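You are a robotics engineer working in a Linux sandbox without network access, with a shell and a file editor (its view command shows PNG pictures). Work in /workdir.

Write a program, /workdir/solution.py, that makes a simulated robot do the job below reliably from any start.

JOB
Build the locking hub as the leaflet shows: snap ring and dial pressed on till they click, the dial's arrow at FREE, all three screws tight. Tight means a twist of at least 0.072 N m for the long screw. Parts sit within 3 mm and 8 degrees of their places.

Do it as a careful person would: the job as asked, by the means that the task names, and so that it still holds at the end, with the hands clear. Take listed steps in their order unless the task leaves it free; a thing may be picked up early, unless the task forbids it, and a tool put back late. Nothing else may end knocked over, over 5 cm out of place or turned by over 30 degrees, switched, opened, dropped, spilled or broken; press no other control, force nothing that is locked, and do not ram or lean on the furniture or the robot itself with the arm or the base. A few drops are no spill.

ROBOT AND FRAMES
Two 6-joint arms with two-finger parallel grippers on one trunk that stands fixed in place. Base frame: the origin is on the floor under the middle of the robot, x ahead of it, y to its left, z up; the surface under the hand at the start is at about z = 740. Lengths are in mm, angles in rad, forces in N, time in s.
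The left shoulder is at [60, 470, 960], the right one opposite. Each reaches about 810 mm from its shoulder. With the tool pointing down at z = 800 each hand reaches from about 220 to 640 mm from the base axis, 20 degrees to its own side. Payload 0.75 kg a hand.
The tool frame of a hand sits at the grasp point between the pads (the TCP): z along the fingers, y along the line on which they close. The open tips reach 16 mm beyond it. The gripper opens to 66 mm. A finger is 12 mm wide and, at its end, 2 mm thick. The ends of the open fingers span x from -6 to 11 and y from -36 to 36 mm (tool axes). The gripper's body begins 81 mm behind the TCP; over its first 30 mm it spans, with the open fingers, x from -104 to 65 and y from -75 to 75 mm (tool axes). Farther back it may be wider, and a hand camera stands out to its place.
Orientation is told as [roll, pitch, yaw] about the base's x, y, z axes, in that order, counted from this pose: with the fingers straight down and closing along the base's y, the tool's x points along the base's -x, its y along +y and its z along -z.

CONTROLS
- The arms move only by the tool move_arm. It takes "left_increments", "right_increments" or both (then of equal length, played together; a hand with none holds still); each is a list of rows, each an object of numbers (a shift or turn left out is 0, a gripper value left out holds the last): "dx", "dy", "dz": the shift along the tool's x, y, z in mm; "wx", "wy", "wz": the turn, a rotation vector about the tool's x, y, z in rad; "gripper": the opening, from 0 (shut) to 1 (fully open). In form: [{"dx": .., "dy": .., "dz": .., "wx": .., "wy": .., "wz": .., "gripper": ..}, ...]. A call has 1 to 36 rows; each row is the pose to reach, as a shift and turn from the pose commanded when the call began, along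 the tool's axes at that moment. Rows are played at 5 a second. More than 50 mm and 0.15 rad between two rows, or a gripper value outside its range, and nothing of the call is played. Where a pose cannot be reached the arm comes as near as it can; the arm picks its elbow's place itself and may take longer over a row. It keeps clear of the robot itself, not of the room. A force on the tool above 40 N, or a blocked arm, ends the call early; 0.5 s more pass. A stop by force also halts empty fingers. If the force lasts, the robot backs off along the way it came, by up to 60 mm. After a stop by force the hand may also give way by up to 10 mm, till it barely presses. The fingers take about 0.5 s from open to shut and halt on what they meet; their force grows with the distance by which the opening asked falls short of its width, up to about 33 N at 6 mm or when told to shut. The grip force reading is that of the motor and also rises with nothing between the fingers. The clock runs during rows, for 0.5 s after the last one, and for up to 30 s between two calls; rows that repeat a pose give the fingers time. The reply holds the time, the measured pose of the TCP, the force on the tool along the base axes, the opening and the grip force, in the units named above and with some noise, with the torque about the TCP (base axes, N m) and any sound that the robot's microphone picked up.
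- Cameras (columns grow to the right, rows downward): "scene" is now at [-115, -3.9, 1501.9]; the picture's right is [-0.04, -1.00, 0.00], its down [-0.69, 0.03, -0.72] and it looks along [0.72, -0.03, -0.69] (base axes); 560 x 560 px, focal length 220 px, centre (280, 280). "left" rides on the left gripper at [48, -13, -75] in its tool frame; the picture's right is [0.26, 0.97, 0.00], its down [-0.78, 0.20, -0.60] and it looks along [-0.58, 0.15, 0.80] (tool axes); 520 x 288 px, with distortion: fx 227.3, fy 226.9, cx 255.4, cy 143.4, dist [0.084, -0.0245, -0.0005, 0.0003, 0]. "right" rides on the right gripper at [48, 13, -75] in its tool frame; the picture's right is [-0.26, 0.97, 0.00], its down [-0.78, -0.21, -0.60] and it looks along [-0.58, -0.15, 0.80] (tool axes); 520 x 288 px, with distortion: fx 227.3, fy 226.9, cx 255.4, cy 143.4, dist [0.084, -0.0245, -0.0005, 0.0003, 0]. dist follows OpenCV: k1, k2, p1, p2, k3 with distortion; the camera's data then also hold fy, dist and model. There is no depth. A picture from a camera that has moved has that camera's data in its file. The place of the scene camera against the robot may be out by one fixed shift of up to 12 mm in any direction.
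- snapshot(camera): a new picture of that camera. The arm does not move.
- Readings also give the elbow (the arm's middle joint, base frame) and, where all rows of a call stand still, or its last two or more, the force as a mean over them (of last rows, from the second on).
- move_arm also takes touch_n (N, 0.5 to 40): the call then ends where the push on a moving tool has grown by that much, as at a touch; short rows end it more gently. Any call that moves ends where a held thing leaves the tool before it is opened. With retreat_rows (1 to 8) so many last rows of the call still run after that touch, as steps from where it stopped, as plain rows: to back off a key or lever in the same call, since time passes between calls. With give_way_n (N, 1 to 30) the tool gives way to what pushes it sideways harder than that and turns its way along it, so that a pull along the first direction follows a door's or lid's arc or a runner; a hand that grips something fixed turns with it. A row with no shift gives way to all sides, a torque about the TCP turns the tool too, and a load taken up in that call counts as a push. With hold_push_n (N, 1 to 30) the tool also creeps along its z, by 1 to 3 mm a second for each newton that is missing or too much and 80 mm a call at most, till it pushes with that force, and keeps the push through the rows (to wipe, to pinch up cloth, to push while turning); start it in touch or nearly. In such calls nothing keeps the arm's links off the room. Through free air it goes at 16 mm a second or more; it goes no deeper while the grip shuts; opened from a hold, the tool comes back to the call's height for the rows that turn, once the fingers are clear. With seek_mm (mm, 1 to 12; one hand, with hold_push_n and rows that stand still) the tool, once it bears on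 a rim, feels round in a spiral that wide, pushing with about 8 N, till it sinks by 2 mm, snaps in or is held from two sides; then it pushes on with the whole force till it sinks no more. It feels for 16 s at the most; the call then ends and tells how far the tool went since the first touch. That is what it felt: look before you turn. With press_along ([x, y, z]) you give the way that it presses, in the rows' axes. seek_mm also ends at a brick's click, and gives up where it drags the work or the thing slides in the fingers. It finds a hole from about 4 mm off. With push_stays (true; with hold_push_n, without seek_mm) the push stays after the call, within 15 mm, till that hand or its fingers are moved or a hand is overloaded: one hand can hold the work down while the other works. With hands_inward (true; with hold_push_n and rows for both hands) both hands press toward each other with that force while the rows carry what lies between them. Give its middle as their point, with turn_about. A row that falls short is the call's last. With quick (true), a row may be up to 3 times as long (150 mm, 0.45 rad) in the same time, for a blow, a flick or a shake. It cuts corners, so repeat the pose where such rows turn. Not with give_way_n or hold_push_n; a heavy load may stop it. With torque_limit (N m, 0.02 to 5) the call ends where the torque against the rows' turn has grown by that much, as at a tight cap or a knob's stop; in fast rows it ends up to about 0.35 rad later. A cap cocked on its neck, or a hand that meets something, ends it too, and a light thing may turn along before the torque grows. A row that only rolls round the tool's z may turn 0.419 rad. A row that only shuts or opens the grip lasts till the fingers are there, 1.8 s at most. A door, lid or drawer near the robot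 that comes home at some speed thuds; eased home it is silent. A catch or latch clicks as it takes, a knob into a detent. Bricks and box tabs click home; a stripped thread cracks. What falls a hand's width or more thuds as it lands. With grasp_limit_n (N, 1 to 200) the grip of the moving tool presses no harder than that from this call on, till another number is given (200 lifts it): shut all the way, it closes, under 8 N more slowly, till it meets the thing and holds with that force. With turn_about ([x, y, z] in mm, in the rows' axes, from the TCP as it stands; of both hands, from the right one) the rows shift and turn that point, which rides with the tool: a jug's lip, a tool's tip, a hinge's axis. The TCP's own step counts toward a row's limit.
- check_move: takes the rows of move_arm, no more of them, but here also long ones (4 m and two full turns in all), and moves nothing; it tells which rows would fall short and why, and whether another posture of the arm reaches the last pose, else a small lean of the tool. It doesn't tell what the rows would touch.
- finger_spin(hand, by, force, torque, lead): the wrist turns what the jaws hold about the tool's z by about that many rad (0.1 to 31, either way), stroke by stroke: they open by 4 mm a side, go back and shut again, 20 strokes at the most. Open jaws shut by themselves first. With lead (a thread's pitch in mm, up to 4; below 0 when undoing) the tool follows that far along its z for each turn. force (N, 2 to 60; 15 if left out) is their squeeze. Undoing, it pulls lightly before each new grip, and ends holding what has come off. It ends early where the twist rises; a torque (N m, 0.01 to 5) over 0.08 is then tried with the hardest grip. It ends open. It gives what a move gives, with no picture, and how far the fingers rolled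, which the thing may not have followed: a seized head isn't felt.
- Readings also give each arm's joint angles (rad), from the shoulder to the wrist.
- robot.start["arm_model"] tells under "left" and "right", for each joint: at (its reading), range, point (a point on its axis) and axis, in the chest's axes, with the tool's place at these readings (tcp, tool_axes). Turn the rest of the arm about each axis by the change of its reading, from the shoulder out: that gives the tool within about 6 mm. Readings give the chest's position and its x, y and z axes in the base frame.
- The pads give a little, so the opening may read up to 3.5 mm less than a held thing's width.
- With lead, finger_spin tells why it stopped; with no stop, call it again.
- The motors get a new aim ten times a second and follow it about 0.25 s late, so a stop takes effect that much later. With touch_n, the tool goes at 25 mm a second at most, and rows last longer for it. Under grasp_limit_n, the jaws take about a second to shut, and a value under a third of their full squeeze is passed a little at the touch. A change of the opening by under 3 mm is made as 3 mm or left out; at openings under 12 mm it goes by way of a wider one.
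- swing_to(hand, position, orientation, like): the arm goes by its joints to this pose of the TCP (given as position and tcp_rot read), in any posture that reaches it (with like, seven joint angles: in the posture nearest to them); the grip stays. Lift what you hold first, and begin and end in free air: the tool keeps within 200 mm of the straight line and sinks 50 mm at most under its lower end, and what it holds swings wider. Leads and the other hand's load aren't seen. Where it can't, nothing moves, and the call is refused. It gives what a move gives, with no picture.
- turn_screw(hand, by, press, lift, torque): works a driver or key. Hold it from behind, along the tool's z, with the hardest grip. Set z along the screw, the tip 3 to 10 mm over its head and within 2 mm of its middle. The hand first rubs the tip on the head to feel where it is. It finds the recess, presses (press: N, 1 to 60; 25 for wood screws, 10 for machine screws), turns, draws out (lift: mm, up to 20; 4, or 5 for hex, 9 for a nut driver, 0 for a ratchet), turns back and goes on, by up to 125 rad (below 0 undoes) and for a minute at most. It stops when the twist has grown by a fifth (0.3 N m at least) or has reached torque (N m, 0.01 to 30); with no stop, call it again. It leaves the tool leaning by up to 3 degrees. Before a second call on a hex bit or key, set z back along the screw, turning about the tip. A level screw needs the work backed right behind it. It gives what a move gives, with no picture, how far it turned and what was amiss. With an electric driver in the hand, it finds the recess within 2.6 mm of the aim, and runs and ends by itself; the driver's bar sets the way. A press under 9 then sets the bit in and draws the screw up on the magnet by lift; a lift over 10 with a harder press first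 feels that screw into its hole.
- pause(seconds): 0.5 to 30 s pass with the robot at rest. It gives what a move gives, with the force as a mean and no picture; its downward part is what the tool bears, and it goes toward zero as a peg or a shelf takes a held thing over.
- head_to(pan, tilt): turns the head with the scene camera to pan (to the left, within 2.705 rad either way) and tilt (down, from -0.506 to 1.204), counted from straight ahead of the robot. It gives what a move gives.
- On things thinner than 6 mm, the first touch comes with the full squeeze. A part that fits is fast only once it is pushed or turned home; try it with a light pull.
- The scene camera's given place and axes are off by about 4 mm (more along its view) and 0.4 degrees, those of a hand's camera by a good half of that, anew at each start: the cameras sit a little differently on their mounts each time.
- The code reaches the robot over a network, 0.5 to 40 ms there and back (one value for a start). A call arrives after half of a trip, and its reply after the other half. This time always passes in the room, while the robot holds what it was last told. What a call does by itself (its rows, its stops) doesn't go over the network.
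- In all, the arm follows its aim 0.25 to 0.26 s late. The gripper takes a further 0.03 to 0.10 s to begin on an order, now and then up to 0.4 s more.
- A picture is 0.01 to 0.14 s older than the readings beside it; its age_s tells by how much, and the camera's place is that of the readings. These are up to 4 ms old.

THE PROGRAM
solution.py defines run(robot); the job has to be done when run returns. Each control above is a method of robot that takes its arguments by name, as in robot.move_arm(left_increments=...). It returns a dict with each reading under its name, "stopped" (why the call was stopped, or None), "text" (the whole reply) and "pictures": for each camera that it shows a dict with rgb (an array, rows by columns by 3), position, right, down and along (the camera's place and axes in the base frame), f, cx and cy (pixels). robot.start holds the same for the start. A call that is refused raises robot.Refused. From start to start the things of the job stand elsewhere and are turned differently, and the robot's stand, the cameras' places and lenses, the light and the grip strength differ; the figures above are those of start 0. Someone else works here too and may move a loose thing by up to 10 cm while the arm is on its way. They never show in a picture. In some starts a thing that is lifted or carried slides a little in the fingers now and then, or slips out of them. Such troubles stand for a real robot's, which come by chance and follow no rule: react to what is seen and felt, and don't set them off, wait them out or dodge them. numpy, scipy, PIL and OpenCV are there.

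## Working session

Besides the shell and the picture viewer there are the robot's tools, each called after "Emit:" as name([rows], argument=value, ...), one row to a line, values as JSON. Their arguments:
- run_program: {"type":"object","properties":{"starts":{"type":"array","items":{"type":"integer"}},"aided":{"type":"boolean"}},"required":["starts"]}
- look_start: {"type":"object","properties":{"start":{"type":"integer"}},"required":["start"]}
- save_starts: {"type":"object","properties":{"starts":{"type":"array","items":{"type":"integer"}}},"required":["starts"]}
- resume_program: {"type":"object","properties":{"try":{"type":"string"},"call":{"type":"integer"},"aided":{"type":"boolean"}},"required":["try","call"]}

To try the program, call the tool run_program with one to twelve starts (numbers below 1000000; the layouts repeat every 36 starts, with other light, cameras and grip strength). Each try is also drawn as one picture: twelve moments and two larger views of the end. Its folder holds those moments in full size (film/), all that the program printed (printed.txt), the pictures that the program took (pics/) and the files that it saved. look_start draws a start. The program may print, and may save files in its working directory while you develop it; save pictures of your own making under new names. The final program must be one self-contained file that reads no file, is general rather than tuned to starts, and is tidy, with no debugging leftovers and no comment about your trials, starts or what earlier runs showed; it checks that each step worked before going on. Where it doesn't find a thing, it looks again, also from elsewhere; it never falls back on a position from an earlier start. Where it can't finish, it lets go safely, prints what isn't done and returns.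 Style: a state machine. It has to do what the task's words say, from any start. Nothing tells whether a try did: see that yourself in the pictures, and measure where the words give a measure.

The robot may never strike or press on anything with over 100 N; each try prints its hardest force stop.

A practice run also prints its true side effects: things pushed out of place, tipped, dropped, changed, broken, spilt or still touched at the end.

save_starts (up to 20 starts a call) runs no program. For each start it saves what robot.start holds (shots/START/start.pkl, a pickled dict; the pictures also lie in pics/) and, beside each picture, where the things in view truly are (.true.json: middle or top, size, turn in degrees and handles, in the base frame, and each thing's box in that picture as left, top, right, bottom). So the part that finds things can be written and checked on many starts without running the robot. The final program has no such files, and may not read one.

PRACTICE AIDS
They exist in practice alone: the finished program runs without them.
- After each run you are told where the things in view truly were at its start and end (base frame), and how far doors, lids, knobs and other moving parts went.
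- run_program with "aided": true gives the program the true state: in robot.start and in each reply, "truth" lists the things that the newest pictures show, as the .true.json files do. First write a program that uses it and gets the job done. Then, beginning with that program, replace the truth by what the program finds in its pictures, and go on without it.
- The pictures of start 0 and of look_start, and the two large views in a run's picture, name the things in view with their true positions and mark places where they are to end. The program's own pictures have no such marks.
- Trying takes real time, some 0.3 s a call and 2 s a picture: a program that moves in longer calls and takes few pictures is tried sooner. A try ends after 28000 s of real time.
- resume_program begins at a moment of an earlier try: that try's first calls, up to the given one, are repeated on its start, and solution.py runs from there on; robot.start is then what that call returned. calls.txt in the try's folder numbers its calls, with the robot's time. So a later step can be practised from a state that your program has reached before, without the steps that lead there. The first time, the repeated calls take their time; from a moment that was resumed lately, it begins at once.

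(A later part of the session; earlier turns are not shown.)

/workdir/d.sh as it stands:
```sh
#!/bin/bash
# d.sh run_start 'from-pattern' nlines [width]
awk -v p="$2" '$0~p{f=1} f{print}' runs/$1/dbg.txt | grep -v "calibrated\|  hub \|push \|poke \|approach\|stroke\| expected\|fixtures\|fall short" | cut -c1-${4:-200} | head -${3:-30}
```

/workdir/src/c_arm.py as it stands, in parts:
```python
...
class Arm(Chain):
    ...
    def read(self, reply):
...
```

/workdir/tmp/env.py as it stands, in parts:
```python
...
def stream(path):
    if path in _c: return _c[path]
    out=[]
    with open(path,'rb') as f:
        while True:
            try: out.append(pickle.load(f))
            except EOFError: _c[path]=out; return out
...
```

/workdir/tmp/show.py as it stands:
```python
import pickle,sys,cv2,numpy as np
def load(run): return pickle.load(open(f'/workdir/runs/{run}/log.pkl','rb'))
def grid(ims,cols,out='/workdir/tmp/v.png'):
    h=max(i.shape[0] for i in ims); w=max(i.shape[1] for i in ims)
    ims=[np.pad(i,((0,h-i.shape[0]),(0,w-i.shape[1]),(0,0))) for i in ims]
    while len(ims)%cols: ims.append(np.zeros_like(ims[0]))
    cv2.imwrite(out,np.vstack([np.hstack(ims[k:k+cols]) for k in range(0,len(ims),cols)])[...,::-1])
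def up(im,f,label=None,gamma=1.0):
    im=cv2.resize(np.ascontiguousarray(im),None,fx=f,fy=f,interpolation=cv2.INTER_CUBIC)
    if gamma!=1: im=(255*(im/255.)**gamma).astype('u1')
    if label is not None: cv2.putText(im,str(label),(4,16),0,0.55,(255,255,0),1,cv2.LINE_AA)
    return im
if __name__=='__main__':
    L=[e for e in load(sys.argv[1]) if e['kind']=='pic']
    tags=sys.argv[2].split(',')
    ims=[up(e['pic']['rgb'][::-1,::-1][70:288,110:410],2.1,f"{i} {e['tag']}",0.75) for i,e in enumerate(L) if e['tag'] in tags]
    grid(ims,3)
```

```bash
cd /workdir; for s in 39 72 53 45; do echo $s; grep "^== [cr]\|^== d\|^END" runs/055_start$s/dbg.txt | awk '{printf "%s:%s/%s ", $2, $6, $8} END {print ""}'; done; ./d.sh 055_start39 '== c13' 60 170
```

```text
39
c0:192/522 c1:265/615 c2:337/694 c3:391/781 c4:440/841 c5:507/926 c6:559/992 c7:616/1066 c8:716/1232 c9:763/1305 c10:827/1454 c11:901/1575 c12:960/1670 c13:1024/1785 r10:1286/2567 r10:1346/2766 r11:1592/3661 r12:1822/4290 d2:1841/4311 c13t:1944/4613 c13tt:1999/4781 r10:2148/5392 d1:2163/5407 c13ttt:2219/5612 c14ttt:2345/5866 t:fitted/tight 
72
c0:196/619 c1:275/709 c2:390/838 c3:439/911 c4:491/972 c5:552/1043 c6:605/1105 c7:657/1178 c8:717/1261 c9:772/1341 c10:825/1441 c11:885/1553 c12:936/1646 c13:996/1742 r10:1231/2423 r11:1451/2732 r11:1512/2863 r12:1728/3590 d2:1745/3611 c13t:1787/3730 c13tt:1891/3989 r11:1974/4168 r11:2094/4760 d2:2113/4778 c13ttt:2166/4879 c14ttt:2264/5040 t:fitted/tight 
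53
c0:193/607 c1:270/687 c2:335/760 c3:381/839 c4:436/905 c5:508/991 c6:566/1068 c7:625/1150 c8:673/1219 c9:721/1292 c10:919/1564 c11:988/1700 c12:1064/1840 c13:1124/1936 r10:1359/2451 r11:1582/2971 r12:1796/3915 d1:1815/3937 c13t:1863/4065 c13tt:1905/4156 c13ttt:1952/4268 c14ttt:2044/4429 t:fitted/tight 
45
c0:191/676 c1:271/770 c2:338/846 c3:386/921 c4:437/978 c5:490/1042 c6:536/1101 c7:593/1189 c8:652/1291 c9:702/1373 c10:1086/1913 c11:1149/2039 c12:1210/2183 c13:1272/2268 r10:1539/3831 r10:1591/3999 r10:1614/4032 r11:1836/4693 r12:2066/5596 d3:2081/5618 c13t:2125/5762 c13tt:2177/5951 d1:2339/6270 d4:2433/6437 r12:2629/7459 d5:2652/7486 c13ttt:2703/7623 c14ttt:2788/7786 t:fitted/tight 
== c13 call 808 t 1024 real 1785
    turn owed 42.1 m0 [ 0.2 -0.2  0.8] m1 [ 0.7 -0.8 -0.6] w 7.8 F [-12. -16.   2.]
    turn owed 40.1 m0 [1.3 1.6 2.3] m1 [ 1.8 -1.1  1. ] w 7.8 F [-11. -14.   3.]
    turn owed 38.2 m0 [1.  1.3 2.5] m1 [ 1.5 -1.   1.7] w 7.8 F [-11. -13.   2.]
    turn owed 36.3 m0 [1.1 1.1 1.4] m1 [ 1.3 -0.8  1.3] w 7.8 F [-10. -13.   3.]
    turn owed 34.4 m0 [1.1 1.1 1.1] m1 [ 1.2 -1.1  0.9] w 7.6 F [-10. -13.   1.]
    turn owed 32.5 m0 [1.9 0.9 2.2] m1 [ 1.5 -1.1  1.8] w 7.6 F [-11. -14.   3.]
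    turn owed 30.6 m0 [1.  1.2 1.9] m1 [ 1.4 -1.1  1.8] w 7.8 F [ -9. -12.   1.]
    turn owed 28.6 m0 [1.  0.5 2.3] m1 [ 0.5 -0.8  1.6] w 7.8 F [-11. -14.   4.]
    turn owed 26.7 m0 [0.7 0.9 1.5] m1 [ 1.8 -1.3  1.9] w 7.6 F [-10. -13.   3.]
    turn owed 24.8 m0 [-0.   0.1  1.5] m1 [-0.1 -0.8  1.3] w 7.8 F [-11. -13.   2.]
    turn owed 22.9 m0 [0.5 0.2 1.8] m1 [-0.2 -0.9  1. ] w 7.8 F [-11. -16.   4.]
    turn owed 21.0 m0 [0.6 0.4 1.5] m1 [ 0.3 -0.9  1. ] w 7.6 F [ -7. -12.   1.]
    turn owed 19.1 m0 [0.1 0.5 1.7] m1 [ 0.3 -0.8  2.1] w 7.6 F [ -9. -12.   2.]
    turn owed 17.1 m0 [-0.3 -0.2  0.8] m1 [-0.5 -0.7  0.4] w 7.8 F [ -8. -12.  -0.]
    turn owed 15.2 m0 [0.6 1.6 2.1] m1 [ 1.3 -1.1  1.3] w 7.3 F [ -8. -11.   1.]
    turn owed 13.3 m0 [ 1.5 -0.4  1.7] m1 [ 0.  -0.7  1.2] w 7.8 F [-10. -14.   2.]
    turn owed 11.4 m0 [-0.6 -0.6  0.6] m1 [-0.9 -0.6 -0.2] w 7.8 F [-10. -13.   1.]
  [856] STOPPED: stopped in row 6 (right hand): the held thing left the tool; the commanded pose is now the measured one
    turn owed 11.4 m0 [0.9 1.6 2. ] m1 [-1.6  0.6  1.8] w 0.0 F [-4. -2.  1.]
    turn owed 9.5 m0 [-0.7  1.8 -0.6] m1 [ 1.8 -1.2 -0.7] w 7.6 F [ -9. -13.   3.]
    turn owed 7.6 m0 [ 0.2  1.9 -0.8] m1 [ 1.9 -1.2 -0.5] w 7.6 F [ -9. -12.   2.]
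    turn owed 5.6 m0 [-1.2  1.1 -0.6] m1 [ 2.4 -1.1  0.3] w 7.0 F [ -8. -11.   3.]
  [864] STOPPED: stopped in row 14 (right hand): the held thing left the tool; the commanded pose is now the measured one
    turn owed 5.6 m0 [-1.2  1.6 -0.8] m1 [ 5.1 -4.2  1.3] w 0.0 F [2. 2. 0.]
    turn owed 3.7 m0 [-1.1  1.  -0.5] m1 [ 1.6 -1.1  0.3] w 7.0 F [ -5. -10.   3.]
    turn owed 1.8 m0 [-1.4  1.  -0.6] m1 [ 1.7 -1.2  0.3] w 7.0 F [ -6. -10.   2.]
  [870] STOPPED: stopped in row 17 (right hand): the held thing left the tool; the commanded pose is now the measured one
    turn owed 1.8 m0 [-1.1  2.5 -0.6] m1 [-0.3 -0.4  1. ] w 0.0 F [-2. -3.  1.]
  [872] STOPPED: stopped in row 15 (right hand): the held thing left the tool; the commanded pose is now the measured one
    turn owed 1.8 m0 [-0.4  1.9 -0.7] m1 [ 6.6 -5.5 -0.2] w 0.0 F [3. 5. 0.]
    TRUE 533 -15 z764..828 yaw 1 tilt 0
== r10 call 875 t 1286 real 2567
TROUBLE Trouble the fingers do not get hold of the screw in run_down setbacks 0 t 1286
  [888] STOPPED: stopped in row 10 (right hand): the held thing left the tool; the commanded pose is now the measured one
    turn owed 1.8 m0 [-0.1  0.4  1.6] m1 [0.1 0.7 1.7] w 0.0 F [1. 0. 2.]
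  [890] STOPPED: stopped in row 12 (right hand): the held thing left the tool; the commanded pose is now the measured one
    turn owed 1.8 m0 [-0.4  2.8 -0.7] m1 [0.3 0.3 1.8] w 0.0 F [1. 2. 2.]
    turn owed 0.0 m0 [-1.   1.8 -0.6] m1 [ 2.4 -1.  -0.3] w 7.3 F [ -9. -11.   2.]
  [894] STOPPED: stopped in row 17 (right hand): the held thing left the tool; the commanded pose is now the measured one
    turn owed 0.0 m0 [-1.4  2.2 -0.6] m1 [-0.1  2.9  3.5] w 0.0 F [-3. -3.  1.]
    turn owed -1.8 m0 [-1.5  1.6 -0.7] m1 [ 2.2 -1.1  0.2] w 7.0 F [ -8. -11.   3.]
    TRUE 532 -15 z764..828 yaw 0 tilt 0
== r10 call 899 t 1346 real 2766
    turn owed 42.1 m0 [-0.5  0.  -0.2] m1 [ 1.4  2.6 -0. ] w 7.8 F [-12.  11.   0.]
    turn owed 40.2 m0 [ 0.  -0.1  0.3] m1 [ 1.4  2.3 -0.2] w 7.8 F [-10.  11.   0.]
    turn owed 38.2 m0 [ 0.1  1.1 -0.1] m1 [ 1.4  1.9 -0.3] w 7.8 F [-11.  12.   1.]
    turn owed 36.3 m0 [ 0.4 -0.5  0.2] m1 [1.1 1.5 0.4] w 7.8 F [-11.  12.   1.]
    turn owed 34.4 m0 [ 0.4 -0.8 -0.1] m1 [ 1.1  1.3 -0.2] w 7.8 F [-11.  11.   0.]
    turn owed 32.5 m0 [ 0.9 -0.1  0.1] m1 [ 1.   1.3 -0.1] w 7.8 F [-11.  12.   2.]
    turn owed 30.6 m0 [ 0.9 -0.9  0. ] m1 [ 1.   0.9 -0.2] w 7.8 F [-10.  10.  -1.]
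    turn owed 28.7 m0 [-0.1 -0.2  0. ] m1 [ 1.5  1.9 -0.2] w 7.8 F [-12.  13.   2.]
    turn owed 26.7 m0 [0.6 0.1 0.6] m1 [1.3 1.7 0.2] w 7.8 F [-11.  12.   2.]
    turn owed 24.8 m0 [-0.4 -0.7 -0.1] m1 [ 1.3  2.  -0.3] w 7.8 F [-11.  12.   0.]
    turn owed 22.9 m0 [0.  0.2 0.3] m1 [1.3 1.9 0.1] w 7.8 F [-10.  12.   0.]
    turn owed 21.0 m0 [-0.8 -1.8 -0. ] m1 [ 1.5  2.4 -0.3] w 7.8 F [-12.  13.   1.]
    turn owed 19.1 m0 [ 0.  -2.5 -0. ] m1 [ 0.8  1.3 -0.1] w 7.8 F [-9. 10. -0.]
    turn owed 17.2 m0 [ 0.  -0.6  0.2] m1 [ 1.3  1.7 -0. ] w 7.8 F [-13.  13.   2.]
    turn owed 15.3 m0 [-0.9 -1.8 -0.1] m1 [ 1.4  2.4 -0.3] w 7.6 F [-11.  13.   0.]
    turn owed 13.4 m0 [-0.9 -1.7 -0.1] m1 [1.6 2.8 0.1] w 7.8 F [-10.  10.   1.]
```

```bash
cd /workdir; cat d.sh; cat tr.sh; ./tr.sh 055 | cut -c1-200 | head -90
```

```text
#!/bin/bash
# d.sh run_start 'from-pattern' nlines [width]
awk -v p="$2" '$0~p{f=1} f{print}' runs/$1/dbg.txt | grep -v "calibrated\|  hub \|push \|poke \|approach\|stroke\| expected\|fixtures\|fall short" | cut -c1-${4:-200} | head -${3:-30}
#!/bin/bash
# tr.sh run : troubles per start
for d in runs/$1_start*; do echo "## ${d##*start}: $(awk '/^== c/{c=$2} /^TROUBLE|JUDGE not|^SHOVE|^CRASH/{s=$0; sub(/TROUBLE Trouble (the )?/,"",s); sub(/ setbacks.*/,"",s); sub(/ *JUDGE not seated */,"J",s); gsub(/ +/," ",s); if(c!=l){printf "<%s> ",c; l=c}; printf "%s; ",substr(s,1,60)} /^END/{print $0}' $d/dbg.txt)"; done
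## 37: <c0> J[-0.4 -0.1 1.4 -0.2 2.8 -0. ]; <c1> J[ 0.1 -0.4 4.8 1.7 -2.6 -0. ]; J[-0.3 -0.4 3.5 2.2 -3.2 0. ]; <c3> hand was stopped on its way in insert; drive gear is not where it was in close_in; 
## 39: <c0> J[ 0.1 0.3 7.8 0.1 -0.1 -0. ]; <c1> J[ 0.6 0.6 5.4 -1.1 -0.8 -0. ]; <c4> J[ 0.3 0.1 1.9 -2.7 0.7 -0. ]; <c10> two views of the long screw do not agree in close_in; <c13> fingers do not get
## 40: <c0> J[ 0.6 0.1 3.8 1. 1.3 -0. ]; <c1> J[ 0.3 -0.3 5.3 0.4 -4.9 -0. ]; <c4> J[ 0.4 0.1 2.2 -1.1 -3.7 -0. ]; <c9> SHOVE hub cover left worth 0.56 [626.46 3.88 740.11] [632.02; hub cover is not w
## 41: <c0> J[-1.2 -0.1 5. -0.2 -2.5 0. ]; <c1> J[-0.4 0.3 3.8 2.2 0. -0. ]; <c4> J[-0. 0.2 2.2 0.4 -0. 0. ]; <c9> hub cover is not where it was in close_in; <c10> fingers missed the long screw in pic
## 42: <c0> J[ 0.3 0. 2.6 1.9 -0.8 0. ]; <c1> J[ 0.3 -0.2 2. 0.1 0.1 0. ]; <c4> J[-0. 0.2 1.4 -1.4 -1.5 -0. ]; <c7> clutch ring is not where it was in close_in; <c12> J[-0.7 -0.3 9. 0.2 -0.5 -0. ]; tw
## 43: <c0> J[ 0.8 -0.1 5.2 -0.4 2.6 -0. ]; <c1> J[ 0.3 -0.1 7.5 0.4 -0.1 -0. ]; J[ 1.2 0.4 3.7 -3.5 -1.4 0. ]; J[ 1. 0.2 3.4 -3. -0.1 0. ]; J[ 0.8 0. 3.2 -3.4 0.4 0. ]; J[ 0.6 0.1 3.2 -3.1 0.7 0. ]; 
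## 45: <c0> J[ 0.2 -0. 5.4 1.8 3.3 0. ]; <c1> J[ 1.1 0.4 7.9 1. -2.5 -0. ]; <c4> J[ 0.3 0.1 2.2 -1.1 0.2 0. ]; <c9> hub cover is not where it was in close_in; hand was stopped on its way in set_down; 
## 46: <c0> J[-0.1 -0. 4.2 1.8 1.8 -0. ]; <c1> J[-0.3 0.2 6.4 0.4 1.9 0. ]; <c4> J[-0.2 -0.3 1.9 0.8 -1.6 0. ]; <c9> two views of the hub cover do not agree in close_in; two views of the hub cover do 
## 50: <c0> J[ 0.3 -0.6 6.3 4.9 2.9 -0. ]; <c1> J[-0.3 0.1 5.5 1.5 0.9 -0. ]; <c4> J[ 0. -0.2 2.7 -3.2 1.8 0. ]; <c9> hub cover is not where it was in close_in; hub cover does not go in in insert; <c1
## 53: <c0> J[ 0.2 -0.4 5.1 0.1 -0.5 0. ]; <c1> J[ 0.8 -0.4 5.2 -0.4 2.1 -0. ]; <c4> J[ 0.4 -0.3 2.7 -4.6 -0. -0. ]; <c9> hub cover is not where it was in close_in; <c10> two views of the long screw d
## 72: <c0> J[ 0.9 -0.5 6.4 -5.7 0.5 -0. ]; <c1> J[ 0.1 -0.1 2.4 0.7 0.8 0. ]; <c4> J[ 0.1 -0.6 2.4 -0. 0.6 -0. ]; <c13> fingers do not get hold of the screw in run_down; <c13tt> fingers do not get ho
## 74: <c0> J[0.5 0.2 4.9 0.3 1.8 0. ]; <c1> SHOVE dowel pin right worth 2.38 [395.44 94.54 748.01] [391.; dowel pin is not where it was in close_in; no hand can take the dowel pin in shove; two views
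```

```bash
cd /workdir; awk '/^PLAN stubby/{f=1} f{print}' runs/055_start42/dbg.txt | grep -v "calibrated\|  hub \|turn owed\| expected\|fixtures\|fall short\|held thing" | cut -c1-190 | grep -n -B28 -A22 -m1 "did not come up" 
```

```text
33-    off [ 1.2 -3.7 60.7 -2.7 -0.8  0.3] cams [-0.6 -0.1  0.2  0.  -0.   0. ] [-0.5  0.2 -0.5 -0.  -0.  -0. ] TRUE 523 68 z826..924 yaw 149 tilt 84
34-   approach 5 [-0.34 -0.85 -1.08]
35-    stroke [ 0.67 -0.07  1.83]
36-    push 0 [1.19 0.12 1.74] F [-13.   2.   3.] w 35.5 
37-    push 3 [1.19 0.12 1.74] F [-4.  1.  6.] w 35.5 
38-  hand pics [275, 276] part [0.52 0.52] hub [0.   0.76 0.   0.48 0.   0.   0.   0.48 0.   0.73] w 35.5 slid [ 0.6 -2.1 -0.2 -1.5 -0.4  1. ]
39-    off [ 0.9 -2.6 61.9 -1.9 -0.6  0.8] cams [-0.4 -0.2  0.4  0.   0.   0. ] [-0.2 -0.1  0.1  0.  -0.  -0. ] TRUE 523 67 z827..925 yaw 131 tilt 87
40-   approach 0 [-0.1  -0.47  0.36]
41-    stroke [ 0.46 -0.67  0.74]
42-  hand pics [277, 278] part [0.51 0.57] hub [0.   0.74 0.   0.47 0.   0.   0.   0.5  0.   0.75] w 35.5 slid [-0.   0.   0.  -0.   0.   1.1]
43-    off [-0.8  0.4 60.6 -0.1 -0.2  0.9] cams [-0.2 -0.2 -0.2 -0.   0.1  0. ] [ 0.  -0.  -0.1 -0.  -0.  -0. ] TRUE 524 65 z826..923 yaw 99 tilt 88
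44-    swept from 157 to 81 tip [ 7.6 -7.6 56.6] tq [0.07, -0.08, 0.12] F [-3. -6.  8.] w 35.5
45-  hand pics [279] part [0.55] hub [] w 35.5 slid [-3.9  7.4  1.1  5.3  2.8  1.1]
46-   tight False TRUE 521 64 z764..828 yaw 250 tilt 0
47-TIGHTEN 12 arc 117 from 175 [1 1 1 1 1 1 1 1 1 1 1 1 1 1 1 1 1 1] TRUE 521 6 z764..828 yaw 230 tilt 0
48-  hand pics [283, 281, 284] part [0.48 0.72 0.85] hub [0.   0.74 0.81 0.   0.57 0.39 0.   0.   0.   0.   0.5  0.73 0.69 0.67 0.75] w 35.5 slid [-0.7  6.5 -0.1  4.7  0.4  0.5]
49-    off [-1.   6.2 76.7  4.2  0.5  0.4] cams [0.1 0.3 0.7 0.2 0.  0. ] [ 0.3 -0.6  0.2 -0.1  0.  -0. ] [ 0.5 -0.2  0.2 -0.  -0.  -0. ] TRUE 521 9 z843..940 yaw 132 tilt 88
50-   approach 2 [-0.19  0.67  0.66]
51-    stroke [-0.4  -0.02  0.13]
52-  hand pics [285, 286] part [0.5  0.87] hub [0.   0.81 0.   0.39 0.   0.   0.   0.8  0.65 0.75] w 35.5 slid [-0.5  2.1 -0.1  1.5  0.5 -0.8]
53-    off [ 0.   2.5 60.2  1.5  0.1 -0.7] cams [-0.4  0.   0.1  0.   0.2  0.1] [-0.2 -0.  -0.2 -0.  -0.  -0. ] TRUE 520 12 z826..924 yaw 167 tilt 84
54-   approach 3 [-0.24  0.72 -0.47]
55-    stroke [0.88 0.68 0.72]
56-  hand pics [287, 288] part [0.48 0.86] hub [0.   0.8  0.   0.38 0.   0.   0.   0.82 0.61 0.73] w 35.5 slid [-0.1  1.6  0.1  0.8 -0.1  0.2]
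57-    off [ 0.5  1.1 60.7  0.5 -0.3  0.3] cams [-0.3 -0.3 -0.1  0.   0.   0. ] [-0.2 -0.  -0.1 -0.  -0.  -0. ] TRUE 520 13 z827..926 yaw 172 tilt 82
58-  [1305] TEXT: right hand out of reach, approached as far as the arm can: row 17 (row 17: the arm can't take that pose from this posture; short by 4.0 mm and 0.087 rad)
59-    swept from 175 to 120 tip [-3.1 -0.3 60. ] tq [0.17, -0.03, 0.22] F [1. 1. 2.] w 35.5
60-  [1307] TEXT: right hand out of reach, approached as far as the arm can: row 3 (row 3: joint 6 at its end (1 is at the shoulder); short by 7.0 mm and 0.0 rad)
61:TROUBLE Trouble the hand did not come up freely in tighten setbacks 3 t 2247
62-  NO CHECKED WAY
63-  [1314] TEXT: right hand out of reach, approached as far as the arm can: row 1 (row 1: joint 6 at its end (1 is at the shoulder); short by 31.0 mm and 0.017 rad)
64-TROUBLE Trouble the hand was stopped on its way in stow setbacks 4 t 2252
65-  NO CHECKED WAY
66-  [1321] TEXT: right hand out of reach, approached as far as the arm can: row 1 (row 1: joint 6 at its end (1 is at the shoulder); short by 29.0 mm and 0.017 rad)
67-TROUBLE Trouble the hand was stopped on its way in stow setbacks 5 t 2256
68-  NO CHECKED WAY
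69-  [1328] TEXT: right hand out of reach, approached as far as the arm can: row 1 (row 1: joint 6 at its end (1 is at the shoulder); short by 31.0 mm and 0.017 rad)
70-TROUBLE Trouble the hand was stopped on its way in stow setbacks 6 t 2261
71-  NO CHECKED WAY
72-  [1335] TEXT: right hand out of reach, approached as far as the arm can: row 2 (row 2: joint 4, 6 at its end (1 is at the shoulder); short by 20.0 mm and 0.035 rad)
73-TROUBLE Trouble the hand was stopped on its way in stow setbacks 7 t 2265
74-  hand pics [289] part [0.53] hub [] w 35.5 slid [ 0.8 -7.8  0.7 -5.3 -0.5  0.3]
75-   approach 5 [-1.65 -0.45  0.12]
76-    push 0 [ 0.22 -0.74 34.88] F [-7. -2.  3.] w 35.5 
77-    push 0 [ 2.44 -0.66 34.68] F [-8. -1.  6.] w 35.5 
78-    push 3 [ 3.17  2.34 32.58] F [-5. -2.  3.] w 35.5 
79-    push 0 [ 4.17  2.15 30.56] F [-2.  0.  2.] w 35.5 
80-    push 3 [ 4.03  2.65 29.05] F [-0. -0.  1.] w 35.5 
81-    push 0 [ 3.45  3.23 25.51] F [-2.  0.  2.] w 35.5 
82-    push 0 [ 3.57  3.07 23.39] F [-0.  0.  2.] w 35.5 
83-    push 3 [ 3.46  3.24 22.69] F [ 1. -0.  2.] w 35.5 
```

```bash
cd /workdir; for s in 46 43; do echo "#### $s"; awk '/^PLAN stubby/{f=1} f{print}' runs/055_start$s/dbg.txt | grep "^PLAN\|^TIGHTEN\|^TROUBLE\|stowed\|   tight\|^END\|STOPPED" | grep -v "held thing" | cut -c1-150 | head -48; done
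```

```text
#### 46
PLAN stubby screwdriver right worth 2.62 at [ 565. -269.  749.] tilt 0.02 lean 0.95 heading 100 turn 0 None False t 1976
TIGHTEN 10 arc 58 from 76 [1 1 1 1 1 1 1 1 1 1 1 1 1 1 1 1 1 1] TRUE 533 85 z764..828 yaw -88 tilt 0
   tight False TRUE 533 85 z764..828 yaw -88 tilt 0
TIGHTEN 11 arc 79 from 91 [1 1 1 1 1 1 1 1 1 1 1 1 1 1 1 1 1 1] TRUE 471 114 z764..828 yaw -15 tilt 0
  [1297] STOPPED: stopped in row 17 (right hand): the torque grew by the amount asked; the commanded pose is now the measured one
  [1299] STOPPED: stopped in row 3 (right hand): the torque grew by the amount asked; the commanded pose is now the measured one
   tight True TRUE 471 114 z764..828 yaw -49 tilt 0
TIGHTEN 12 arc 55 from 47 [1 1 1 1 1 1 1 1 1 1 1 1 1 1 1 1 1 1] TRUE 471 56 z764..828 yaw -1 tilt 0
   tight False TRUE 471 56 z764..828 yaw 0 tilt 0
   stowed TRUE 554 -278 z745..843 yaw 12 tilt 86
PLAN stubby screwdriver right worth 2.31 at [ 563. -264.  750.] tilt 0.04 lean 0.95 heading -44 turn 0 None False t 2182
TIGHTEN 10 arc 65 from -141 [1 1 1 1 1 1 1 1 1 0 0 0 0 0 0 0 1 1] TRUE 533 85 z764..828 yaw -88 tilt 0
   tight False TRUE 533 85 z764..828 yaw 262 tilt 0
TIGHTEN 12 arc 107 from -118 [1 1 1 0 0 0 0 0 0 0 1 1 1 1 1 1 1 1] TRUE 471 56 z764..828 yaw 0 tilt 0
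   tight False TRUE 471 56 z764..828 yaw -26 tilt 0
   stowed TRUE 554 -278 z745..843 yaw 2 tilt 86
PLAN stubby screwdriver right worth 2.33 at [ 563. -268.  748.] tilt 0.04 lean 0.85 heading 70 turn 0 None False t 2329
TIGHTEN 10 arc 48 from 90 [0 0 0 0 0 0 0 0 1 0 0 0 0 0 0 0 1 1] TRUE 533 85 z764..828 yaw 262 tilt 0
   tight False TRUE 471 114 z764..828 yaw -49 tilt 0
TIGHTEN 12 arc 103 from 119 [0 0 0 0 0 0 0 0 0 0 0 0 0 1 0 0 0 0] TRUE 471 56 z764..828 yaw -26 tilt 0
   tight False TRUE 471 56 z764..828 yaw -26 tilt 0
   stowed TRUE 555 -275 z744..844 yaw -11 tilt 82
PLAN stubby screwdriver right worth 2.74 at [ 563. -265.  750.] tilt 0.05 lean 0.90 heading -63 turn 0 None False t 2620
PLAN stubby screwdriver right worth 2.85 at [ 564. -261.  749.] tilt 0.05 lean 0.95 heading -49 turn 0 None False t 2630
PLAN stubby screwdriver right worth 2.96 at [ 566. -264.  746.] tilt 0.04 lean 0.85 heading 49 turn 0 None False t 2633
TIGHTEN 10 arc 48 from 149 [0 0 0 0 0 0 0 0 1 0 0 0 0 0 0 0 0 0] TRUE 533 85 z764..828 yaw 262 tilt 0
TROUBLE Trouble the stubby screwdriver does not go in in tighten setbacks 5 t 2818
   stowed TRUE 556 -276 z744..844 yaw -2 tilt 84
PLAN stubby screwdriver right worth 2.92 at [ 565. -267.  746.] tilt 0.03 lean 0.95 heading -23 turn 0 None False t 2852
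PLAN stubby screwdriver right worth 3.06 at [ 564. -269.  746.] tilt 0.04 lean 0.95 heading -64 turn 0 None False t 2858
PLAN stubby screwdriver right worth 2.70 at [ 567. -270.  747.] tilt 0.05 lean 0.95 heading 67 turn 0 None False t 2862
PLAN stubby screwdriver right worth 2.87 at [ 566. -266.  745.] tilt 0.05 lean 0.95 heading 46 turn 0 None False t 2873
TIGHTEN 10 arc 65 from 151 [0 0 0 0 0 0 0 0 1 0 0 0 0 0 0 0 0 0] TRUE 533 85 z764..828 yaw 262 tilt 0
TROUBLE Trouble the hand met something on its way down in tighten setbacks 10 t 3004
  [1829] STOPPED: stopped in row 3 (right hand): the force on the tool passed its limit at 40 N (the readings are from after the stop); the commanded 
TROUBLE Trouble the hand was stopped on its way in stow setbacks 11 t 3014
   stowed TRUE 567 -269 z767..821 yaw 117 tilt 100
PLAN stubby screwdriver right worth 2.85 at [ 564. -268.  747.] tilt 0.04 lean 0.95 heading -43 turn 0 None False t 3044
TROUBLE Trouble the stubby screwdriver is not where it was in close_in setbacks 12 t 3052
END t 3155 real 7741 fitted 13 tight 1 troubles 8
#### 43
PLAN stubby screwdriver right worth 1.40 at [ 645. -152.  745.] tilt 0.01 lean 0.95 heading 51 turn 0 None False t 1863
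PLAN stubby screwdriver right worth 1.45 at [ 648. -152.  744.] tilt 0.01 lean 0.95 heading -12 turn 0 None False t 1872
TIGHTEN 11 arc 41 from 116 [1 1 1 1 1 1 1 1 1 1 1 1 1 1 1 1 1 1] TRUE 471 106 z764..828 yaw -2 tilt 0
   tight False TRUE 471 164 z764..828 yaw -14 tilt 0
TIGHTEN 12 arc 89 from 137 [1 1 1 1 1 1 1 1 1 1 1 1 1 1 1 1 1 1] TRUE 471 164 z764..828 yaw -14 tilt 0
  [1187] STOPPED: stopped in row 23 (right hand): the torque grew by the amount asked; the commanded pose is now the measured one
  [1189] STOPPED: stopped in row 3 (right hand): the torque grew by the amount asked; the commanded pose is now the measured one
   tight True TRUE 471 106 z764..828 yaw -32 tilt 0
   stowed TRUE 645 -158 z745..844 yaw 35 tilt 84
PLAN stubby screwdriver right worth 1.07 at [ 646. -152.  746.] tilt 0.01 lean 1.05 heading 45 turn 0 None False t 2007
TIGHTEN 10 arc 41 from 64 [1 1 1 1 1 1 1 1 1 1 1 1 1 1 1 1 1 1] TRUE 533 135 z764..828 yaw -8 tilt 0
   tight False TRUE 533 135 z764..828 yaw -8 tilt 0
TIGHTEN 11 arc 55 from 77 [1 1 0 0 0 0 1 1 1 1 1 1 1 1 1 1 1 1] TRUE 471 164 z764..828 yaw -14 tilt 0
  [1272] STOPPED: stopped in row 6 (right hand): the torque grew by the amount asked; the commanded pose is now the measured one
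   tight False TRUE 471 164 z764..828 yaw -57 tilt 0
   stowed TRUE 644 -158 z744..844 yaw 45 tilt 83
PLAN stubby screwdriver right worth 1.23 at [ 643. -154.  745.] tilt 0.02 lean 1.05 heading -4 turn 0 None False t 2130
TIGHTEN 10 arc 38 from 100 [1 1 1 1 1 1 1 1 1 1 0 0 0 1 1 1 1 1] TRUE 533 135 z764..828 yaw -8 tilt 0
   tight False TRUE 533 135 z764..828 yaw -23 tilt 0
TIGHTEN 11 arc 45 from 109 [1 1 0 0 0 0 1 1 1 0 0 0 0 0 0 0 1 1] TRUE 471 164 z764..828 yaw -57 tilt 0
   tight False TRUE 471 164 z764..828 yaw -57 tilt 0
   stowed TRUE 644 -158 z744..844 yaw 45 tilt 84
PLAN stubby screwdriver right worth 1.38 at [ 643. -152.  746.] tilt 0.04 lean 1.05 heading -21 turn 0 None False t 2264
TIGHTEN 10 arc 45 from 123 [0 0 1 1 1 1 1 1 1 1 0 0 0 1 1 1 1 0] TRUE 533 135 z764..828 yaw -23 tilt 0
   tight False TRUE 533 135 z764..828 yaw -23 tilt 0
TIGHTEN 11 arc 55 from 133 [0 0 0 0 0 0 1 1 1 0 0 0 0 0 0 0 1 1] TRUE 471 164 z764..828 yaw -57 tilt 0
  [1456] STOPPED: stopped in row 5 (right hand): the torque grew by the amount asked; the commanded pose is now the measured one
  [1458] STOPPED: stopped in row 2 (right hand): the torque grew by the amount asked; the commanded pose is now the measured one
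   tight True TRUE 471 164 z764..828 yaw -59 tilt 0
   stowed TRUE 643 -158 z744..845 yaw 37 tilt 82
PLAN stubby screwdriver right worth 0.82 at [ 643. -153.  747.] tilt 0.04 lean 1.10 heading 13 turn 0 None False t 2424
TIGHTEN 10 arc 45 from 85 [0 0 1 0 0 0 0 1 1 1 0 0 0 1 1 1 1 0] TRUE 533 135 z764..828 yaw -23 tilt 0
   tight False TRUE 533 135 z764..828 yaw -23 tilt 0
   stowed TRUE 645 -159 z745..843 yaw 14 tilt 85
PLAN stubby screwdriver right worth 1.08 at [ 643. -152.  751.] tilt 0.05 lean 1.10 heading 48 turn 0 None False t 2510
   stowed TRUE 644 -159 z744..844 yaw 41 tilt 84
PLAN stubby screwdriver right worth 1.12 at [ 644. -150.  746.] tilt 0.05 lean 1.05 heading 40 turn 0 None False t 2575
TIGHTEN 10 arc 48 from 56 [0 0 1 0 0 0 0 1 1 1 0 0 0 0 0 0 0 0] TRUE 533 135 z764..828 yaw -23 tilt 0
   tight False TRUE 533 135 z764..828 yaw -23 tilt 0
   stowed TRUE 644 -157 z744..845 yaw 49 tilt 82
PLAN stubby screwdriver right worth 1.45 at [ 645. -149.  746.] tilt 0.07 lean 1.05 heading 75 turn 0 None False t 2720
PLAN stubby screwdriver right worth 1.39 at [ 645. -149.  745.] tilt 0.08 lean 1.00 heading 8 turn 0 None False t 2724
PLAN stubby screwdriver right worth 1.57 at [ 642. -150.  745.] tilt 0.08 lean 1.05 heading 87 turn 0 None False t 2732
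TROUBLE Trouble the hand was stopped on its way in close_in setbacks 5 t 2747
PLAN stubby screwdriver right worth 1.75 at [ 644. -146.  745.] tilt 0.07 lean 1.05 heading 8 turn 0 None False t 2754
PLAN stubby screwdriver right worth 1.85 at [ 644. -151.  744.] tilt 0.07 lean 1.00 heading -16 turn 0 None False t 2763
PLAN stubby screwdriver right worth 1.56 at [ 642. -151.  745.] tilt 0.07 lean 1.05 heading 20 turn 0 None False t 2766
PLAN stubby screwdriver right worth 1.84 at [ 644. -152.  743.] tilt 0.07 lean 1.10 heading -2 turn 0 None False t 2769
```

```bash
cd /workdir; export OMP_NUM_THREADS=1 OPENBLAS_NUM_THREADS=1; awk '/^PLAN stubby/{f=1} f{print}' runs/055_start43/dbg.txt | grep "^PLAN\|first pic\|second pic\|width\|TROUBLE" | cut -c1-150 | tail -42; python3 - <<'E'
exec(open('/workdir/tmp/env.py').read())
P=stream('/workdir/runs/055_start43/pics.pkl')
for e in P[-3:]:
    for t in e['truth'] or []:
        if 'driver' in t['name']: print(t)
E
```

```text
PLAN stubby screwdriver right worth 1.08 at [ 643. -152.  751.] tilt 0.05 lean 1.10 heading 48 turn 0 None False t 2510
  first pic 333 score 0.80 [ 5.3 -2.2 -7.   1.1  0.1  2.4] TRUE 645 -159 z745..843 yaw 14 tilt 85
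  second pic 334 score [0.82 0.55] [-0.3  0.7 -0.   0.4 -0.1 -1.4] [ 648.26 -151.79  744.67]
  width 34.5 force 33.2
PLAN stubby screwdriver right worth 1.12 at [ 644. -150.  746.] tilt 0.05 lean 1.05 heading 40 turn 0 None False t 2575
  first pic 342 score 0.84 [ 1.6 -2.7 -1.7 -1.2 -1.3  5. ] TRUE 644 -159 z744..844 yaw 41 tilt 84
  second pic 343 score [0.83 0.7 ] [ 0.6 -0.3 -0.9  0.1 -0.1  0.4] [ 647.48 -151.97  743.06]
  width 31.9 force 32.7
PLAN stubby screwdriver right worth 1.45 at [ 645. -149.  746.] tilt 0.07 lean 1.05 heading 75 turn 0 None False t 2720
  first pic 364 score 0.81 [ 0.2 -0.7 -1.2 -0.5 -0.4 23.5] TRUE 644 -157 z744..845 yaw 49 tilt 82
PLAN stubby screwdriver right worth 1.39 at [ 645. -149.  745.] tilt 0.08 lean 1.00 heading 8 turn 0 None False t 2724
  first pic 365 score 0.69 [ -2.4   1.7   0.3  -0.5   0.4 -21.1] TRUE 644 -157 z744..845 yaw 49 tilt 82
PLAN stubby screwdriver right worth 1.57 at [ 642. -150.  745.] tilt 0.08 lean 1.05 heading 87 turn 0 None False t 2732
  first pic 366 score 0.70 [ 3.5  3.   0.6  1.1  0.  10.7] TRUE 644 -157 z744..845 yaw 49 tilt 82
TROUBLE Trouble the hand was stopped on its way in close_in setbacks 5 t 2747
PLAN stubby screwdriver right worth 1.75 at [ 644. -146.  745.] tilt 0.07 lean 1.05 heading 8 turn 0 None False t 2754
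  first pic 367 score 0.70 [ -3.2  -3.6  -1.4  -0.9   0.3 -13.6] TRUE 644 -157 z744..845 yaw 49 tilt 82
PLAN stubby screwdriver right worth 1.85 at [ 644. -151.  744.] tilt 0.07 lean 1.00 heading -16 turn 0 None False t 2763
  first pic 368 score 0.70 [-2.5  0.1  1.4 -0.6  0.5 35.8] TRUE 644 -157 z744..845 yaw 49 tilt 82
PLAN stubby screwdriver right worth 1.56 at [ 642. -151.  745.] tilt 0.07 lean 1.05 heading 20 turn 0 None False t 2766
  first pic 369 score 0.77 [  0.3  -2.5  -2.2  -0.3   0.1 -22. ] TRUE 644 -157 z744..845 yaw 49 tilt 82
PLAN stubby screwdriver right worth 1.84 at [ 644. -152.  743.] tilt 0.07 lean 1.10 heading -2 turn 0 None False t 2769
  first pic 370 score 0.68 [ 0.5 -0.6  1.3 -0.2 -0.1 -9.8] TRUE 644 -157 z744..845 yaw 49 tilt 82
  second pic 371 score [0.65 0.55] [-1.9  1.8  1.9  0.2  0.3  0.5] [ 642.   -151.99  745.97]
  width 35.0 force 32.8
TROUBLE Trouble the fingers do not get hold of the screw in run_down setbacks 10 t 2910
PLAN stubby screwdriver right worth 1.06 at [ 644. -152.  748.] tilt 0.08 lean 0.40 heading 42 turn 0 None False t 3119
  first pic 419 score 0.79 [-0.2 -2.9 -3.6 -0.1  0.3  4.6] TRUE 644 -157 z744..845 yaw 41 tilt 81
  second pic 420 score [0.79 0.9 ] [-0.1  1.3 -0.3  0.1 -0.2 -1.1] [ 645.45 -151.32  743.82]
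  width 30.8 force 32.3
PLAN stubby screwdriver right worth 1.01 at [ 646. -150.  745.] tilt 0.08 lean 1.05 heading 15 turn 0 None False t 3165
  first pic 424 score 0.75 [-2.   1.5 -0.4  1.1  0.4 -4.7] TRUE 644 -156 z744..845 yaw 37 tilt 80
  second pic 425 score [0.76 0.53] [ 0.6  0.1 -0.2  0.3  0.4 -1. ] [ 645.6  -151.86  744.01]
  width 33.4 force 32.9
PLAN stubby screwdriver right worth 1.18 at [ 646. -153.  746.] tilt 0.08 lean 0.80 heading 10 turn 0 None False t 3275
  first pic 442 score 0.89 [ 3.5 -0.4 -1.1  0.  -1.  -4.2] TRUE 644 -157 z744..845 yaw 32 tilt 81
  second pic 443 score [0.71 0.74] [-0.9  4.2  1.6  0.4  0.  -3.9] [ 641.62 -152.25  745.67]
  width 33.7 force 33.0
PLAN stubby screwdriver right worth 0.91 at [ 643. -155.  748.] tilt 0.07 lean 0.35 heading 32 turn 0 None False t 3311
  first pic 447 score 0.67 [-0.6 -2.  -4.1  1.   0.1 -1.2] TRUE 645 -158 z744..844 yaw 5 tilt 81
  second pic 448 score [0.71 0.78] [ 0.3 -0.1 -0.6  0.5 -0.2  1.3] [ 645.4  -154.62  743.63]
  width 30.8 force 32.8
{'name': 'stubby screwdriver', 'centre': [643.0, -159.0, 831.0], 'size': [95.0, 36.0, 33.0], 'yaw': -78.0, 'tilt': 82, 'foot_top_z': [781.0, 880.0], 'handles': [[642.0, -155.0, 856.0]]}
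{'name': 'screwdriver holder', 'centre': [643.0, -156.0, 760.0], 'size': [50.0, 50.0, 40.0], 'yaw': -74.0, 'tilt': 0, 'foot_top_z': [740.0, 780.0]}
{'name': 'stubby screwdriver', 'centre': [647.0, -159.0, 854.0], 'size': [95.0, 36.0, 33.0], 'yaw': -63.0, 'tilt': 80, 'foot_top_z': [803.0, 904.0], 'handles': [[645.0, -155.0, 879.0]]}
{'name': 'screwdriver holder', 'centre': [643.0, -156.0, 760.0], 'size': [50.0, 50.0, 40.0], 'yaw': -74.0, 'tilt': 0, 'foot_top_z': [740.0, 780.0]}
{'name': 'stubby screwdriver', 'centre': [643.0, -158.0, 794.0], 'size': [95.0, 36.0, 33.0], 'yaw': -75.0, 'tilt': 80, 'foot_top_z': [745.0, 844.0], 'handles': [[642.0, -153.0, 820.0]]}
{'name': 'screwdriver holder', 'centre': [643.0, -156.0, 760.0], 'size': [50.0, 50.0, 40.0], 'yaw': -74.0, 'tilt': 0, 'foot_top_z': [740.0, 780.0]}
```

```bash
cd /workdir; export OMP_NUM_THREADS=1 OPENBLAS_NUM_THREADS=1; cat tmp/fv.py; python3 tmp/fv.py 055_start42 283,281,284,285,286,288 170 -n
```

```text
# view fits of a run: fv.py run idx,... [crop] [-n] [cols]
exec(open('/workdir/tmp/env.py').read())
run=rundir(sys.argv[1]); P=stream(run+'/pics.pkl'); F=stream(run+'/fits2.pkl') if glob.glob(run+'/fits2.pkl') else []
idx=[int(x) for x in sys.argv[2].split(',')]
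crop=int(sys.argv[3]) if len(sys.argv)>3 else 200; ims=[]; cols=4 if len(idx)>6 or len(idx)==4 else 3
def pic(e):
    p=Picture(e['pic'],e['place']); p.blocked=np.unpackbits(e['blocked'])[:p.blocked.size].reshape(p.blocked.shape); return p
for i in idx:
    p=pic(P[i]); fs=[f for f in F if f[0]==i]
    if fs:
        _,place,ts=fs[-1]; ts=[t for t in ts if t[0]]; shown=[(globals()[n],T) for n,T,s in ts if s] or [(globals()[ts[0][0]],ts[0][1])]
        c=apply(shown[-1][1],[0,0,50 if shown[-1][0] in (SCREW, DRIVER) else 8])
        ims.append(overlay(p,shown,crop,1320//cols,c,i,'-n' not in sys.argv,place,[(globals()[n],T) for n,T,s in ts if not s]))
    else: ims.append(overlay(p,[],crop,1320//cols,apply(P[i]['tool'],[0,0,25]),i))
grid(ims,cols)
```

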